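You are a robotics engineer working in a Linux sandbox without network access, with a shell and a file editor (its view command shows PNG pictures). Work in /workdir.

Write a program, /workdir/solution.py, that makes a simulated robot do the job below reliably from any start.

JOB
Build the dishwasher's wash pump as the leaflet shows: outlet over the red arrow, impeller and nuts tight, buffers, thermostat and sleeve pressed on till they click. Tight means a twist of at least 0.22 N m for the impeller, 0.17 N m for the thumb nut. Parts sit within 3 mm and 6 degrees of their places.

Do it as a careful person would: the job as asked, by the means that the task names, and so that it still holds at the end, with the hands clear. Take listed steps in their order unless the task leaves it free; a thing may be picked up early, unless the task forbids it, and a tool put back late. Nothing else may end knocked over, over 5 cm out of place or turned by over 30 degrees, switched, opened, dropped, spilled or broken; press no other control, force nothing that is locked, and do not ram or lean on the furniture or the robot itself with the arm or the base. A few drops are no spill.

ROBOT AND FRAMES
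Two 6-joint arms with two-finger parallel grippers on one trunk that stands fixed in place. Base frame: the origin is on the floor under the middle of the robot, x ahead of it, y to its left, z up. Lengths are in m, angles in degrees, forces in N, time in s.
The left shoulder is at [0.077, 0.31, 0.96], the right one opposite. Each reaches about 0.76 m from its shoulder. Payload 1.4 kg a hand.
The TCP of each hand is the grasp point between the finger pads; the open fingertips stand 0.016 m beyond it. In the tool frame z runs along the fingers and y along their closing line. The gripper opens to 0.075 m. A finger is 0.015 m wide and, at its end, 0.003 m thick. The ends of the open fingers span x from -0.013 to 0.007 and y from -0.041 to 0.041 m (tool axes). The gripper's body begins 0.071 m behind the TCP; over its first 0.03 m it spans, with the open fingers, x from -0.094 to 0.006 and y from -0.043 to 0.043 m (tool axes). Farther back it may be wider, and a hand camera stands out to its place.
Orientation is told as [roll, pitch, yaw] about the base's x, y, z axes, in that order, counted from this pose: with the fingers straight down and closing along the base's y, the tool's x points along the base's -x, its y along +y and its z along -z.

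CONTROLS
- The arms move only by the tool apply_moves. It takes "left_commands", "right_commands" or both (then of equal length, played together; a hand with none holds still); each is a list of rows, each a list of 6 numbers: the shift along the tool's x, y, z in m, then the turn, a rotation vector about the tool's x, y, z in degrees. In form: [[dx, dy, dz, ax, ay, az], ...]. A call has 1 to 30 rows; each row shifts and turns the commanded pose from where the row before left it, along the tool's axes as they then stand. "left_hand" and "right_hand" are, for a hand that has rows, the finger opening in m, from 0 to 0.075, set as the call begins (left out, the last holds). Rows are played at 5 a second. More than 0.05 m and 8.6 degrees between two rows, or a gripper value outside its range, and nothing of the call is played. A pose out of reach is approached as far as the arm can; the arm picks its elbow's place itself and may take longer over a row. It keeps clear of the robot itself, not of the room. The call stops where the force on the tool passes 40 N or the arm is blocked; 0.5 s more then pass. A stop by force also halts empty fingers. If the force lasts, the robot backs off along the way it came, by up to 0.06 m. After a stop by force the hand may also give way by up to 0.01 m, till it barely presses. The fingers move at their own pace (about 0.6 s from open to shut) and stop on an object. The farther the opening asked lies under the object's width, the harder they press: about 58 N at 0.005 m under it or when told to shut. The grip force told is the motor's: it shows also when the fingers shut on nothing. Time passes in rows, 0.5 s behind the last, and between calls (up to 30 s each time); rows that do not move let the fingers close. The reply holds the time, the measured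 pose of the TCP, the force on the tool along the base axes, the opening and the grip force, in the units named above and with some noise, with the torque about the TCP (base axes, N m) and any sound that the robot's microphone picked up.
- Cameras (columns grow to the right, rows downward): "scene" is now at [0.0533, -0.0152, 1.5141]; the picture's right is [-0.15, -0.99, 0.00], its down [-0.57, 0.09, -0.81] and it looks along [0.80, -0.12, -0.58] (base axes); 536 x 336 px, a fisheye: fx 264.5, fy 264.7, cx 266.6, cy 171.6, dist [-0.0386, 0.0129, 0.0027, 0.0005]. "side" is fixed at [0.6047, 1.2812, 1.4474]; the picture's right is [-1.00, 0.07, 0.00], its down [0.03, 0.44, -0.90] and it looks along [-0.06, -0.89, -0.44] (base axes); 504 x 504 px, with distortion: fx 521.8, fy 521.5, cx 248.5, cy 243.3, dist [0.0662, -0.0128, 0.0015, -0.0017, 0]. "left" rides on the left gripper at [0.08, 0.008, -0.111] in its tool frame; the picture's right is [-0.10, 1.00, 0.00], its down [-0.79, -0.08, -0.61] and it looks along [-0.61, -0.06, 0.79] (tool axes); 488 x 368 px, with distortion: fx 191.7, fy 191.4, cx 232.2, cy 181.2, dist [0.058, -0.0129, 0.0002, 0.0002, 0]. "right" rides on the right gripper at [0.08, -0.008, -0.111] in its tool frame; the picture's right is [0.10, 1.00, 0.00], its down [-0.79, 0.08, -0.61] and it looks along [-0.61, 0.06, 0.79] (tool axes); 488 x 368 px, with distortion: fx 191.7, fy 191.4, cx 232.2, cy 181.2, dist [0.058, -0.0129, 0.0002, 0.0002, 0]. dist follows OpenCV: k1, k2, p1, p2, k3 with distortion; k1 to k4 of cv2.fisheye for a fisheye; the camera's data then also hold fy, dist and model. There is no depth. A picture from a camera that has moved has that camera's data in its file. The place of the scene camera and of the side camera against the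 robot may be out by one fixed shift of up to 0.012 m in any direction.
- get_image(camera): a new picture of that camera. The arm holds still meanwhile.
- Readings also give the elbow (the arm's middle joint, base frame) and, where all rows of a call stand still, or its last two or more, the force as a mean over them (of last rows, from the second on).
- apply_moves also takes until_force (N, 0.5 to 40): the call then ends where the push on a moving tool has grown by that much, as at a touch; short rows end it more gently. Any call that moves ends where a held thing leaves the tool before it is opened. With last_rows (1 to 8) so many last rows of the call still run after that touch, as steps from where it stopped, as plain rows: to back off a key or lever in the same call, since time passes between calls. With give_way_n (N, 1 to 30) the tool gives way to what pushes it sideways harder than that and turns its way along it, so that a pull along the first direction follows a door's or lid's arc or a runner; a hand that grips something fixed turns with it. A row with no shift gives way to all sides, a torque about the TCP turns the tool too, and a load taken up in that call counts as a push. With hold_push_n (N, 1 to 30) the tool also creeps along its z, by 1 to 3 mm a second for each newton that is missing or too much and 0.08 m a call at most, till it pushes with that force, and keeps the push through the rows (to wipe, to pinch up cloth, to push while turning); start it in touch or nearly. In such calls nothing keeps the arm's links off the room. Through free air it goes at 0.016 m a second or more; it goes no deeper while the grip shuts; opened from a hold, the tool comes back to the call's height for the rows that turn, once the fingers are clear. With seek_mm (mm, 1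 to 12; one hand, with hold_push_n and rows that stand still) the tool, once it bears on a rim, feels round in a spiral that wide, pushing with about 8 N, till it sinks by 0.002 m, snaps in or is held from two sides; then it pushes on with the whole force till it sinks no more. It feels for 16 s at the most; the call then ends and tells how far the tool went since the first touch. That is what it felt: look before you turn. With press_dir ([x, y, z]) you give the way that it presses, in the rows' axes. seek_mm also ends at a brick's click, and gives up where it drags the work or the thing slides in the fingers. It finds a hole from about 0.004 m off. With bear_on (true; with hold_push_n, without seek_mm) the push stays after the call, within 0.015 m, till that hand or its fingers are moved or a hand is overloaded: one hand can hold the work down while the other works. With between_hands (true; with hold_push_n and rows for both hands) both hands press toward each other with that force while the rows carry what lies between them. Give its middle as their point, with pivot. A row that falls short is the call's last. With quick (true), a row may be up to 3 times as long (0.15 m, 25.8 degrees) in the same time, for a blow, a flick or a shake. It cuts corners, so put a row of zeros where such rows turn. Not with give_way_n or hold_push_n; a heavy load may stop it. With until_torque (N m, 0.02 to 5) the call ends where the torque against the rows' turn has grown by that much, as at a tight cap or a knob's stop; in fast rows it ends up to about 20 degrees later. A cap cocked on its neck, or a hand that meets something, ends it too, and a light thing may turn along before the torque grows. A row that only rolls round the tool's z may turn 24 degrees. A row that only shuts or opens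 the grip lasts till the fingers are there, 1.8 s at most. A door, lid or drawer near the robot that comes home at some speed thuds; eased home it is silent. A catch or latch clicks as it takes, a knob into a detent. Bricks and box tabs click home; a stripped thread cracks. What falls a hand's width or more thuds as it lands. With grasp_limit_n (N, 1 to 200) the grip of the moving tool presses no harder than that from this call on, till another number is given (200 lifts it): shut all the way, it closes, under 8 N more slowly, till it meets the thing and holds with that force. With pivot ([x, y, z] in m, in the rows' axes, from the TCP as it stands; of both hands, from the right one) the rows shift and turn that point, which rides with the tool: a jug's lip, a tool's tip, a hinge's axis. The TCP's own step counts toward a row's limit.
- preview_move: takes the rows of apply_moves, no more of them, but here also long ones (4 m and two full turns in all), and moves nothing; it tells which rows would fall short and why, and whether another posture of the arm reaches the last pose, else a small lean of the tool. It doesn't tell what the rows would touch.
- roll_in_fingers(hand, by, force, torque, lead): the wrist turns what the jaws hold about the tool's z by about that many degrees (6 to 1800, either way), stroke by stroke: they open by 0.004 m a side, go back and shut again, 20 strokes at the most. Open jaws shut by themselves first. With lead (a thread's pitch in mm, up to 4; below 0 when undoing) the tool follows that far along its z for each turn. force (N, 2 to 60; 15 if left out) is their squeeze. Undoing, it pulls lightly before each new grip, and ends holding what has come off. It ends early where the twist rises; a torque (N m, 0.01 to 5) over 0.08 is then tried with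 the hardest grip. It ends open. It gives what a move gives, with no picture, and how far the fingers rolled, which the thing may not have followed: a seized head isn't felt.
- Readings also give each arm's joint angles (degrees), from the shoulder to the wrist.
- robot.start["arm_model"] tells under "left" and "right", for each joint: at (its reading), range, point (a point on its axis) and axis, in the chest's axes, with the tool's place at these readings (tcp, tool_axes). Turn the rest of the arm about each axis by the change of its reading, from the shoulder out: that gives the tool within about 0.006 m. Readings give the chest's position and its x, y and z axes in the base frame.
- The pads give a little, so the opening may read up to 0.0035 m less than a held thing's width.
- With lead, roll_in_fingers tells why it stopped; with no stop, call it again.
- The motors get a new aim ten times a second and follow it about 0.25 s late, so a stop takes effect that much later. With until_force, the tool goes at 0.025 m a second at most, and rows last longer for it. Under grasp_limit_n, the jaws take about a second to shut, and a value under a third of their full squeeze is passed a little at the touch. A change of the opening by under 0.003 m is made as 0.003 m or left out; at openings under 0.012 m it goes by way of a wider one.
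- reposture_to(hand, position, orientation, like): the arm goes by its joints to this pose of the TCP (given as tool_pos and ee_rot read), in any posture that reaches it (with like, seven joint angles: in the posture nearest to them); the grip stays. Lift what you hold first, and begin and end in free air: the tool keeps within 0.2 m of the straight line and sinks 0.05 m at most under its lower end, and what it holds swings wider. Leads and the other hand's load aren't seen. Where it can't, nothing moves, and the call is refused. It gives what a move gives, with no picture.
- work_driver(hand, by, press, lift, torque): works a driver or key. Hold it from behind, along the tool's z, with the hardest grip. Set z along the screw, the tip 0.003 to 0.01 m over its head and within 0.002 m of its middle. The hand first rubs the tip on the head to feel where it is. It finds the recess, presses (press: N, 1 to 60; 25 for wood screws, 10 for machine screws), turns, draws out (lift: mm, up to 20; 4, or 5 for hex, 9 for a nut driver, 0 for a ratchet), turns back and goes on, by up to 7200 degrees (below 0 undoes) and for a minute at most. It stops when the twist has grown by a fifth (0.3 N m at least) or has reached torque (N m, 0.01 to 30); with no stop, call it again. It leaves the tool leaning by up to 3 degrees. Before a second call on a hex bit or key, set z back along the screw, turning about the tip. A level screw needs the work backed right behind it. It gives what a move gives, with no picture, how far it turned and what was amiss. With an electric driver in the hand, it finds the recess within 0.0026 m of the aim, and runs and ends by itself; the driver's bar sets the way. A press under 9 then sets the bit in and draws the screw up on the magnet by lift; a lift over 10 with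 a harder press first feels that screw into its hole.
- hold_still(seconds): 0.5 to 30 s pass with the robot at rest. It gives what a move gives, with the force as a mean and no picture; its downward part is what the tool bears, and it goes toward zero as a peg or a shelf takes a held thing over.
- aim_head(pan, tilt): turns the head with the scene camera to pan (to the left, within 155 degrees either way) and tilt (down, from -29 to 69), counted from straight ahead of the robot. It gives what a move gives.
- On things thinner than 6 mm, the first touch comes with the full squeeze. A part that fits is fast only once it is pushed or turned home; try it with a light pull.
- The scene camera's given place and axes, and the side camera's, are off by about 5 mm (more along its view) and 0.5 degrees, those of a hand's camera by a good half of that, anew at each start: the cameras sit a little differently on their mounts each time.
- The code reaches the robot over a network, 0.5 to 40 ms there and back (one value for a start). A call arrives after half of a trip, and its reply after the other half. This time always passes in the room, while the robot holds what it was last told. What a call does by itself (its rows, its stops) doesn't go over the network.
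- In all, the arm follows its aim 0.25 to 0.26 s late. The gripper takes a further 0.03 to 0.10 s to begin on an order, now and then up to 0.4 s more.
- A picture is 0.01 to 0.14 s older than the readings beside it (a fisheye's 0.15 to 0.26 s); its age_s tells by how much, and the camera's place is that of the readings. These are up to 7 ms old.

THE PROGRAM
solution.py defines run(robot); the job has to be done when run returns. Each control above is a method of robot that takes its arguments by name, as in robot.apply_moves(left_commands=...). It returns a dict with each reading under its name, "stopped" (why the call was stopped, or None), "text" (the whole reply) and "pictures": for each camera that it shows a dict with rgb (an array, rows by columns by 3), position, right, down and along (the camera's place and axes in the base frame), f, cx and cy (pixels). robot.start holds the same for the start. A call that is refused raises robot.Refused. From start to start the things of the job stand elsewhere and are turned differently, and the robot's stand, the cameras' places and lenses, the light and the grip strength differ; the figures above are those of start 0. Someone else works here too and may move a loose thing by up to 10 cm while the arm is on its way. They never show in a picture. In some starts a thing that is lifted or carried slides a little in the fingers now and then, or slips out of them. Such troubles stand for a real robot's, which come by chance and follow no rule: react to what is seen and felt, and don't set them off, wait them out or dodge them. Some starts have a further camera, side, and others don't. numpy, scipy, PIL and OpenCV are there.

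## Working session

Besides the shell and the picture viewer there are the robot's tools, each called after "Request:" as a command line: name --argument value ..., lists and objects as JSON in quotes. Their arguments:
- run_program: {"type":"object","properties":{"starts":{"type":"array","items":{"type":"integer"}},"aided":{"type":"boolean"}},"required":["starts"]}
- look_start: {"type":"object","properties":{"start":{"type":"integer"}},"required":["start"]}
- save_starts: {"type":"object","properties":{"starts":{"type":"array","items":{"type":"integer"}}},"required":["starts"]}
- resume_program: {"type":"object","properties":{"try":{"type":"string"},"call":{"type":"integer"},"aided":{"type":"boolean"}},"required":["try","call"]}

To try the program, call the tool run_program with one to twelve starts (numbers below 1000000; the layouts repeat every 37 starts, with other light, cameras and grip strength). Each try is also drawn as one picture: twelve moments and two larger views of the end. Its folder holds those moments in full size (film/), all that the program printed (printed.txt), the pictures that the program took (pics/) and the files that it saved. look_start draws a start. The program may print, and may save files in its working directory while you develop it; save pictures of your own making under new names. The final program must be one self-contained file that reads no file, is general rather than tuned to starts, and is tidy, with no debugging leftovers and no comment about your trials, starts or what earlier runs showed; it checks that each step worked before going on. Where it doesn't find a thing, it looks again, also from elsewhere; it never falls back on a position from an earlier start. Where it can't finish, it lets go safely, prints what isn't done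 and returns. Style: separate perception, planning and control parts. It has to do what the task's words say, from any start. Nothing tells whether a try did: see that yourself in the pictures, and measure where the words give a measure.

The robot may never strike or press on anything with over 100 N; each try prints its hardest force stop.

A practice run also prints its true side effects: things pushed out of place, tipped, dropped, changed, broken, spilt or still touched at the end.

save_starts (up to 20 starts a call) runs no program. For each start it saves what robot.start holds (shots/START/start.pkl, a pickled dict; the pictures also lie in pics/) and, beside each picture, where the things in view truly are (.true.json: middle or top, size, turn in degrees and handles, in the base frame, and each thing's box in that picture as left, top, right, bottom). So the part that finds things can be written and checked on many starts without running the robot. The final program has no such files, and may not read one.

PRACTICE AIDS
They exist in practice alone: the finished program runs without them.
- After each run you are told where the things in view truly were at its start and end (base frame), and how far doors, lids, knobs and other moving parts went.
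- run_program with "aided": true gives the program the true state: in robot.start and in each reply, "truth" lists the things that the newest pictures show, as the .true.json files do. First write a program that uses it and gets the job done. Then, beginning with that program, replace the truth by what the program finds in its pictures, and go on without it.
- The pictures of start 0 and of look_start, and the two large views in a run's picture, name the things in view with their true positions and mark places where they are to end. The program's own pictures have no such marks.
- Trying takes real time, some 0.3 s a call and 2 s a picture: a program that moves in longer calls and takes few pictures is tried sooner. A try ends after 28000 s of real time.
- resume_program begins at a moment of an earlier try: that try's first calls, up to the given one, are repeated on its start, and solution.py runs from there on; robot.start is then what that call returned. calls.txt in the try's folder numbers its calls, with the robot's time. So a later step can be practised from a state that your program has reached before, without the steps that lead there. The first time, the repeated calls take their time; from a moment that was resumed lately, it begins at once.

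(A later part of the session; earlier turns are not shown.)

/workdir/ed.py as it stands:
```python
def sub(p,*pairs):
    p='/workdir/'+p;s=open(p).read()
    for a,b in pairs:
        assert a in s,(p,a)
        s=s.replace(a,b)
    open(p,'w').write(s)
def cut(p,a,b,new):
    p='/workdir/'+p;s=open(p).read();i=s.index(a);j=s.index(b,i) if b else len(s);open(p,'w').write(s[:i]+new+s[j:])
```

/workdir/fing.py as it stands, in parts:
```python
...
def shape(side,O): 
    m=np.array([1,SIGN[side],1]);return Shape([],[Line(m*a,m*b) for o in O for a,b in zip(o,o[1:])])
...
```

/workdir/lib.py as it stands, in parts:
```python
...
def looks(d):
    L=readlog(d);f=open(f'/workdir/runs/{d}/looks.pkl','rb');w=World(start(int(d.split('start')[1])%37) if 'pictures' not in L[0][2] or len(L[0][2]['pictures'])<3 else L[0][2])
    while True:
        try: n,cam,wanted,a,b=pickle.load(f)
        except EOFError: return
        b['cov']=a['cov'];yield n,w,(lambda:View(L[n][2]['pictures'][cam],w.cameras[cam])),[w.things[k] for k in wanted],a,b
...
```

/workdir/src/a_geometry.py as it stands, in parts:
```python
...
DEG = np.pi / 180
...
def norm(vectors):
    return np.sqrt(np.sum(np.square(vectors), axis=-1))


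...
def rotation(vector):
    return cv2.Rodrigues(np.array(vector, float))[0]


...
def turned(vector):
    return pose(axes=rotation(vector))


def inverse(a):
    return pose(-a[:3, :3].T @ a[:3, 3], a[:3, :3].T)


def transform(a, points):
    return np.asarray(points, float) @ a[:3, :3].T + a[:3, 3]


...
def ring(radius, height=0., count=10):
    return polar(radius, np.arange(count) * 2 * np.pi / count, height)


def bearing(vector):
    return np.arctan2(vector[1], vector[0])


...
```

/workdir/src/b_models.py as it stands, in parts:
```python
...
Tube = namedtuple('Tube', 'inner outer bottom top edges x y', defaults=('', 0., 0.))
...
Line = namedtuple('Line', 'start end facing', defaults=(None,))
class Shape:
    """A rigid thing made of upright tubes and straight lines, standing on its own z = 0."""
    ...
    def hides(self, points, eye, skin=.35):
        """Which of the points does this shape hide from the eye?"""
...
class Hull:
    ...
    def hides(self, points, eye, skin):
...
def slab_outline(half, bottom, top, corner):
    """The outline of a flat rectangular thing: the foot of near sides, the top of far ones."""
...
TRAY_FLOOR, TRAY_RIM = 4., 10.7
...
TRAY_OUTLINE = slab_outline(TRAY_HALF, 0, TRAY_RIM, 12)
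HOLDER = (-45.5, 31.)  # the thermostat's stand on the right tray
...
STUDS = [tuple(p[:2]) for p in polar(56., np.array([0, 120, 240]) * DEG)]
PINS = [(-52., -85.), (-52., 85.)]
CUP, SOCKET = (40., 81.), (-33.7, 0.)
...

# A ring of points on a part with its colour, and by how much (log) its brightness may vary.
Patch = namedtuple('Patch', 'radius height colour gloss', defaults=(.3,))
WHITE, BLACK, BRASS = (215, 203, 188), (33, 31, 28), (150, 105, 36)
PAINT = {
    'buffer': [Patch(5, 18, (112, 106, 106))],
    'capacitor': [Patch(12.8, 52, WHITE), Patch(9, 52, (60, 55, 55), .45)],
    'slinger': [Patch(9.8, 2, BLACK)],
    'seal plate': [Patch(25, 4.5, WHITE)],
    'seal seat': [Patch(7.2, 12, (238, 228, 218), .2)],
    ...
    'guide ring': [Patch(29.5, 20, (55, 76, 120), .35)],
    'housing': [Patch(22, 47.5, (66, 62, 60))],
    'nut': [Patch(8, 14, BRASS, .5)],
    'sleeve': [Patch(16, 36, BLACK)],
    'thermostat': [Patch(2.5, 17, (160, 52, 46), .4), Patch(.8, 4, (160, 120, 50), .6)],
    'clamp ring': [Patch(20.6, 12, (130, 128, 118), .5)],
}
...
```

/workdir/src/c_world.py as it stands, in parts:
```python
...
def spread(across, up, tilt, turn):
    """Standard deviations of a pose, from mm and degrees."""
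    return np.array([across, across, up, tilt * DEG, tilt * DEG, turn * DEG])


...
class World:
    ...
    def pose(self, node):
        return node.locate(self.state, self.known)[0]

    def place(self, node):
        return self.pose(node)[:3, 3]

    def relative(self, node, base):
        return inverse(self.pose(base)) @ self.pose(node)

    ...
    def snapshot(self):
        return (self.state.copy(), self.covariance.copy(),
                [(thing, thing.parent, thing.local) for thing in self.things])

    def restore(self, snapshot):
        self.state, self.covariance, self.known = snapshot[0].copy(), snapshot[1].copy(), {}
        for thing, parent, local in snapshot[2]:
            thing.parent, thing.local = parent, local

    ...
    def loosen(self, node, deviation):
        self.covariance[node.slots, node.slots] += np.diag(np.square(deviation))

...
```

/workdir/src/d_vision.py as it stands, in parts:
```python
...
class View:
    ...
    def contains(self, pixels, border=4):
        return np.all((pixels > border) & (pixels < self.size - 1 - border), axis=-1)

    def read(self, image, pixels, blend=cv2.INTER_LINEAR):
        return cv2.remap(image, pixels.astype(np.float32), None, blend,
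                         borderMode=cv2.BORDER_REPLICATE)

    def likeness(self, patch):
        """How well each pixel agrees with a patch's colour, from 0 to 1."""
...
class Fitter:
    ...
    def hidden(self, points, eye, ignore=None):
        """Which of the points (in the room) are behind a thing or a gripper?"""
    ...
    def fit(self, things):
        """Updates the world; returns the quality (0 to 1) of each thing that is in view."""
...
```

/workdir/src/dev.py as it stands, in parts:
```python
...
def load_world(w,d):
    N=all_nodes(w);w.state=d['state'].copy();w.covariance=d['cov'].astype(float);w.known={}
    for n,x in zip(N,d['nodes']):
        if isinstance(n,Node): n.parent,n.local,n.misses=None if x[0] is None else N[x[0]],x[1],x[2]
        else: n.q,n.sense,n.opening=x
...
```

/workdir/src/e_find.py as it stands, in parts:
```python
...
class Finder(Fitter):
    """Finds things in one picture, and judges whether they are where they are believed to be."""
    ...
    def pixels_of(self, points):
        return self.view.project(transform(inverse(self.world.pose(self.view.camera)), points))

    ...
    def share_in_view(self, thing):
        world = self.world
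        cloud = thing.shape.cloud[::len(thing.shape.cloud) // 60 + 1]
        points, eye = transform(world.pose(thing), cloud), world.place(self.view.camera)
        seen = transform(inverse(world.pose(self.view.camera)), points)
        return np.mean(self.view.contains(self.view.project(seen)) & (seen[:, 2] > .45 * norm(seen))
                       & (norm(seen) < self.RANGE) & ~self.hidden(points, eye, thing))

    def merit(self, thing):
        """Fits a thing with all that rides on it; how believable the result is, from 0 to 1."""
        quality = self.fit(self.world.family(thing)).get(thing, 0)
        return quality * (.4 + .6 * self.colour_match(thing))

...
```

View /workdir/v/a.png

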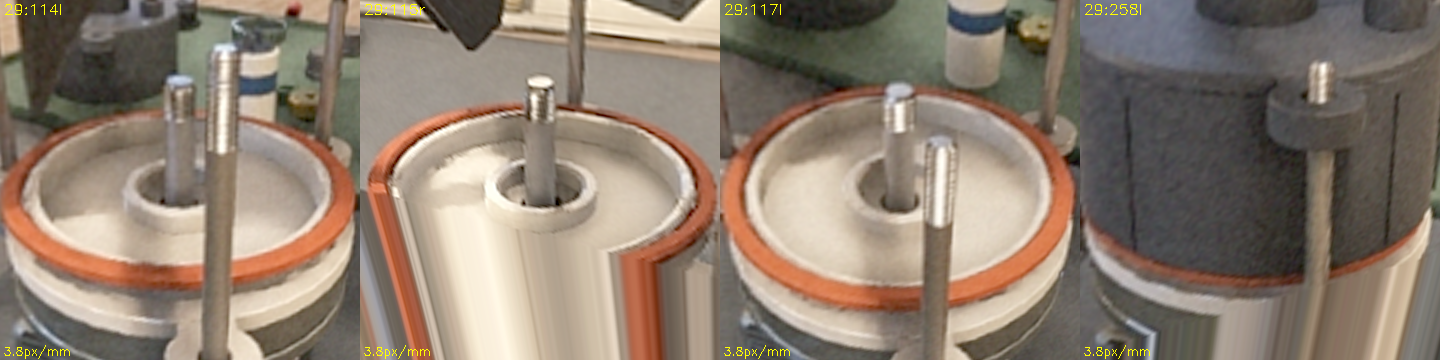

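```bash
cd /workdir; export OMP_NUM_THREADS=1 OPENBLAS_NUM_THREADS=1; cp -r src src_old1; cat > t1.py <<'E'
from ed import *
cut('src/b_models.py',"PINS = [","# A ring of points",'''PINS = [(-52., -85.7), (-52., 85.7)]
CUP, SOCKET = (40.2, 81.9), (-34., 0.)
ARROW = [(46.5, -56.7, 8.3), (53.3, -91.8, 8.3), (26.5, -68.3, 8.3)]
BASE_HALF, BASE_TOP = (80., 110.), 8.3
OUTLET = pose(Z * 29, rotation(Z * -60.5 * DEG) @ rotation(Y * 90 * DEG))

SHAPES = {
    'left tray': Shape([Tube(0, 20, TRAY_FLOOR, 12, '', 94.5, -72.5)], TRAY_OUTLINE, folds=1),
    'right tray': Shape([Tube(4, 7, TRAY_FLOOR, 14, '', *HOLDER)], TRAY_OUTLINE, folds=1),
    'motor': Shape(
        [Tube(38.2, 45, 48, 62, 'TtS'), Tube(0, 43, 8, 51), Tube(0, 4, 51, 102.7, 'TS'),
         Tube(15.6, 17, BASE_TOP, 29.1, 'TtBS', *CUP)]
        + [Tube(0, 3.9, BASE_TOP, 20.6, 'TBS', *pin) for pin in PINS]
        + [Tube(0, 9.5, 47.6, 51.7, 'T', *stud) for stud in STUDS]
        + [Tube(0, 2.47, 51.7, 128.1, 'TS', *stud) for stud in STUDS],
        slab_outline(BASE_HALF, 0, BASE_TOP, 4)
        + [Line(ARROW[k - 1], ARROW[k]) for k in range(3)], folds=1),
    'buffer': Shape([Tube(4.2, 11, 0, 1, 'B'), Tube(4.2, 11.7, 1, 5.5, 'TBS'), Tube(0, 11, 5.5, 12.7),
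                     Tube(0, 11.2, 12.7, 16.5, 'TS'), Tube(0, 10, 16.5, 19.6, 'TS')]),
    'capacitor': Shape([Tube(0, 14, 0, 51.8, 'TBS'), Tube(0, 14, 31.8, 44, 'TB'),
                        Tube(0, 11.9, 51, 51.9, 'T'), Tube(0, 5, 52, 60)]),
    'slinger': Shape([Tube(4.5, 12, 0, 3, 'TB'), Tube(4.5, 7.5, 3, 9, 'TtS')]),
    'seal plate': Shape(
        [Tube(5.1, 46.1, 0, 4.6, 'TtB'), Tube(37, 40, 4.5, 13.1, 'TtB'), Tube(38, 39, 13.1, 14),
         Tube(11, 14.9, 4.5, 10.2, 'Tt')]
        + [Tube(3.2, 9.55, 0, 4.45, 'TtB', *stud) for stud in STUDS], folds=3),
    'seal seat': Shape([Tube(4.9, 10.5, 0, 8.2, 'TBS'), Tube(4.9, 10.2, 8.2, 12.2, 'TtS')]),
    'spring seal': Shape([Tube(4.5, 11.5, 10.8, 14.2, 'TtBS'), Tube(4.5, 9.7, 0, 4, 'BS'),
                          Tube(4.5, 10.2, 4, 10.8), Tube(4.5, 11.2, 5, 9.8)]),
    'impeller': Shape([Tube(4.3, 26, 0, 4.2, 'TB'), Tube(15, 26, 13.9, 17.2, 'TtB'),
                       Tube(15, 22, 4.2, 13.9)]),
    'gasket': Shape([Tube(40.3, 45.5, 1.8, 2.2, 'Tt'), Tube(41.2, 44.7, 0, 4)]),
    'heater tube': Shape([Tube(32, 36, 0, 27.8, 'TtBS')]),
    'guide ring': Shape([Tube(28, 30.9, 0, 5.4, 'B'), Tube(28, 36, 5.4, 8.4, 'TB'),
                         Tube(28, 31.05, 8.4, 20.2, 'Tt')]),
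    'housing': Shape(
        [Tube(0, 45.7, 0, 43.3, 'BS'), Tube(0, 46.05, 43.3, 47, 'T'), Tube(12.05, 14.5, 47, 74, 'TtBS'),
         Tube(4.95, 6.9, 47, 61.1, 'tBS', *SOCKET)]
        + [Tube(3.4, 9.4, 40, 47.7, 'TtB', *stud) for stud in STUDS],
        folds=1, limbs=[(OUTLET, Shape([Tube(0, 13.1, 46, 76.8, 'TS')]))]),
    'nut': Shape([Tube(3.1, 12, 5, 14, 'TtBS'), Tube(3.1, 6.9, 0, 5, 'BS')]),
    'sleeve': Shape([Tube(15.7, 23, 0, 3.5, 'TB'), Tube(15.7, 18.9, 3.5, 39.6, 'TtS')]),
    'thermostat': Shape([Tube(0, 3.95, 0, 9, 'BS'), Tube(0, 7, 9, 25.6, 'TBS'), Tube(0, 4.5, 25.6, 27)]),
    'clamp ring': Shape([Tube(20, 22, 0, 11.9, 'TtBS')]),
}

''')
sub('src/b_models.py',("Patch(5, 18, (112","Patch(5, 19.5, (112"),("Patch(9.8, 2, BLACK)","Patch(9.8, 3, BLACK)"),("Patch(16, 36, BLACK)","Patch(17, 38, BLACK)"),("Patch(20.6, 12,","Patch(21, 12,"),("Patch(22, 47.5,","Patch(22, 47,"))
E
python t1.py; cat > t1.py <<'E'
from lib import *
# how well do cues tell the housing's turn and the thermostat's direction?
def cues(F,w,v,th):
    out=[]
    for a in (0,120,240):
        T=w.pose(th)@turned(Z*a*DEG);eye=w.place(v.camera)
        P=transform(T,ring(2.2,61)+(*SOCKET,0));px=F.pixels_of(P);old=th.local;th.local=old@turned(Z*a*DEG);w.known={}
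        ok=v.contains(px)&~F.hidden(P,eye);b=v.read(v.tones,px[None])[0,:,0].mean() if ok.mean()>.7 else np.nan
        P=transform(T@OUTLET,np.r_[ring(7,60),ring(7,70)]);px=F.pixels_of(P);ok=v.contains(px)&~F.hidden(P,eye,th)&~Shape(th.shape.tubes).hides(transform(inverse(T),P),transform(inverse(T),eye))
        l=v.read(v.likeness(PAINT['housing'][0]),px[ok][None]).mean() if ok.sum()>5 else np.nan
        s=w.snapshot();m=F.merit(th);w.restore(s);th.local=old;w.known={};out.append((b,l,m))
    return np.array(out).T
for d in ['010_start2','010_start29','011_start7','011_start21','011_start3','011_start4','011_start15','010_start15','010_start3']:
    c=0
    for k,w,v,wanted,a,b in looks(d):
        load_world(w,b);th=[p for p in w.parts if p.name=='housing'][0]
        if th.parent is not w.bench: continue
        v=v();F=Finder(w,v)
        if F.share_in_view(th)<.6 or (c>1 and th not in wanted) or c>4: continue
        c+=1;w.loosen(th,spread(1,.1,.1,2));F.fit([th]);print(d[9:],k,round(bearing(th.local[:,0])/DEG),round(norm(w.relative(th,v.camera)[:3,3])),*cues(F,w,v,th))
E
python t1.py
```

```text
2 89 120 233 [3.98 4.79 3.21] [0.4  0.11 0.87] [0.42 0.4  0.44]
2 91 120 212 [3.84  nan 3.27] [0.62 0.11 0.87] [0.42 0.42 0.44]
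29 12 0 279 [3.44 4.72 4.68] [0.9   nan 0.19] [0.6  0.54 0.49]
29 14 0 400 [4.28  nan  nan] [ nan 0.29 0.1 ] [0.51 0.46 0.41]
29 218 0 213 [3.43 4.95 4.78] [0.86 0.55  nan] [0.52 0.52 0.53]
29 220 0 195 [3.58 5.06 4.25] [0.79  nan 0.21] [0.5  0.45 0.46]
7 12 0 282 [3.19 4.5  4.2 ] [0.91  nan 0.15] [0.59 0.53 0.5 ]
7 15 0 364 [3.8 nan nan] [ nan  nan 0.24] [0.55 0.57 0.53]
7 220 0 230 [2.99 4.19 4.09] [0.78 0.49 0.16] [0.52 0.48 0.47]
7 222 120 211 [4.36 4.08 3.33] [ nan 0.16 0.81] [0.51 0.45 0.48]
7 224 0 229 [3.02 4.23 3.87] [0.73 0.52 0.17] [0.52 0.46 0.43]
21 78 120 416 [3.83 4.17 2.96] [0.11 0.08 0.81] [0.48 0.48 0.51]
21 102 120 221 [4.18  nan  nan] [ nan  nan 0.92] [0.43 0.45 0.43]
21 205 0 229 [2.96 4.26 4.29] [0.92 0.07 0.08] [0.54 0.51 0.49]
3 12 0 278 [3.28 4.05 3.65] [0.93 0.68 0.18] [0.58 0.58 0.48]
3 15 0 364 [3.89 4.37  nan] [ nan  nan 0.29] [0.55 0.54 0.55]
4 12 0 264 [3.25 4.6   nan] [0.98 0.4  0.14] [0.53 0.5  0.47]
4 15 0 347 [3.87 4.79  nan] [0.82  nan 0.27] [0.48 0.5  0.49]
15 64 -120 470 [ nan 4.64  nan] [0.19  nan  nan] [0.5  0.56 0.58]
15 67 -120 466 [ nan 4.82  nan] [0.26  nan  nan] [0.5  0.53 0.56]
15 88 -120 477 [4.19 4.3   nan] [0.27  nan 0.15] [0.5  0.56 0.55]
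15 92 -120 473 [4.28 4.4   nan] [0.27  nan 0.1 ] [0.54 0.58 0.55]
3 12 0 278 [3.31 4.13 3.69] [0.96 0.81 0.18] [0.6  0.6  0.51]
3 15 0 363 [3.86 4.31  nan] [ nan  nan 0.27] [0.57 0.53 0.54]
```

```bash
cd /workdir && ls && wc -l src/*.py && cat mk.sh && cat ed.py
```

```text
__pycache__
an1.py
an2.py
ba0.py
cal1.py
col1.py
det1.py
det2.py
df2.py
df3.py
dimfit.py
dims.py
ed.py
fake.py
fing.py
fit0.pkl
g1.py
g2.py
geo.py
lib.py
m1.py
m2.py
mk.sh
pics
pl1.py
runs
shots
solution.py
src
src_old1
start0
t1.py
tab.py
tmp
todo.json
v
v1.py
x2.py
x3.py
x4.py
x5.py
x6.py
xc.py
   195 src/a_geometry.py
   235 src/b_models.py
   213 src/c_world.py
   252 src/d_vision.py
    36 src/dev.py
   243 src/e_find.py
   361 src/f_plan.py
   130 src/g_control.py
   140 src/h_moves.py
   195 src/i_skills.py
    61 src/xlib.py
  2061 total
#!/bin/bash
# usage: mk.sh script.py
cd /workdir; cat src/[a-y]_*.py src/dev.py "$@" > solution.py; python -m py_compile solution.py
def sub(p,*pairs):
    p='/workdir/'+p;s=open(p).read()
    for a,b in pairs:
        assert a in s,(p,a)
        s=s.replace(a,b)
    open(p,'w').write(s)
def cut(p,a,b,new):
    p='/workdir/'+p;s=open(p).read();i=s.index(a);j=s.index(b,i) if b else len(s);open(p,'w').write(s[:i]+new+s[j:])
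```

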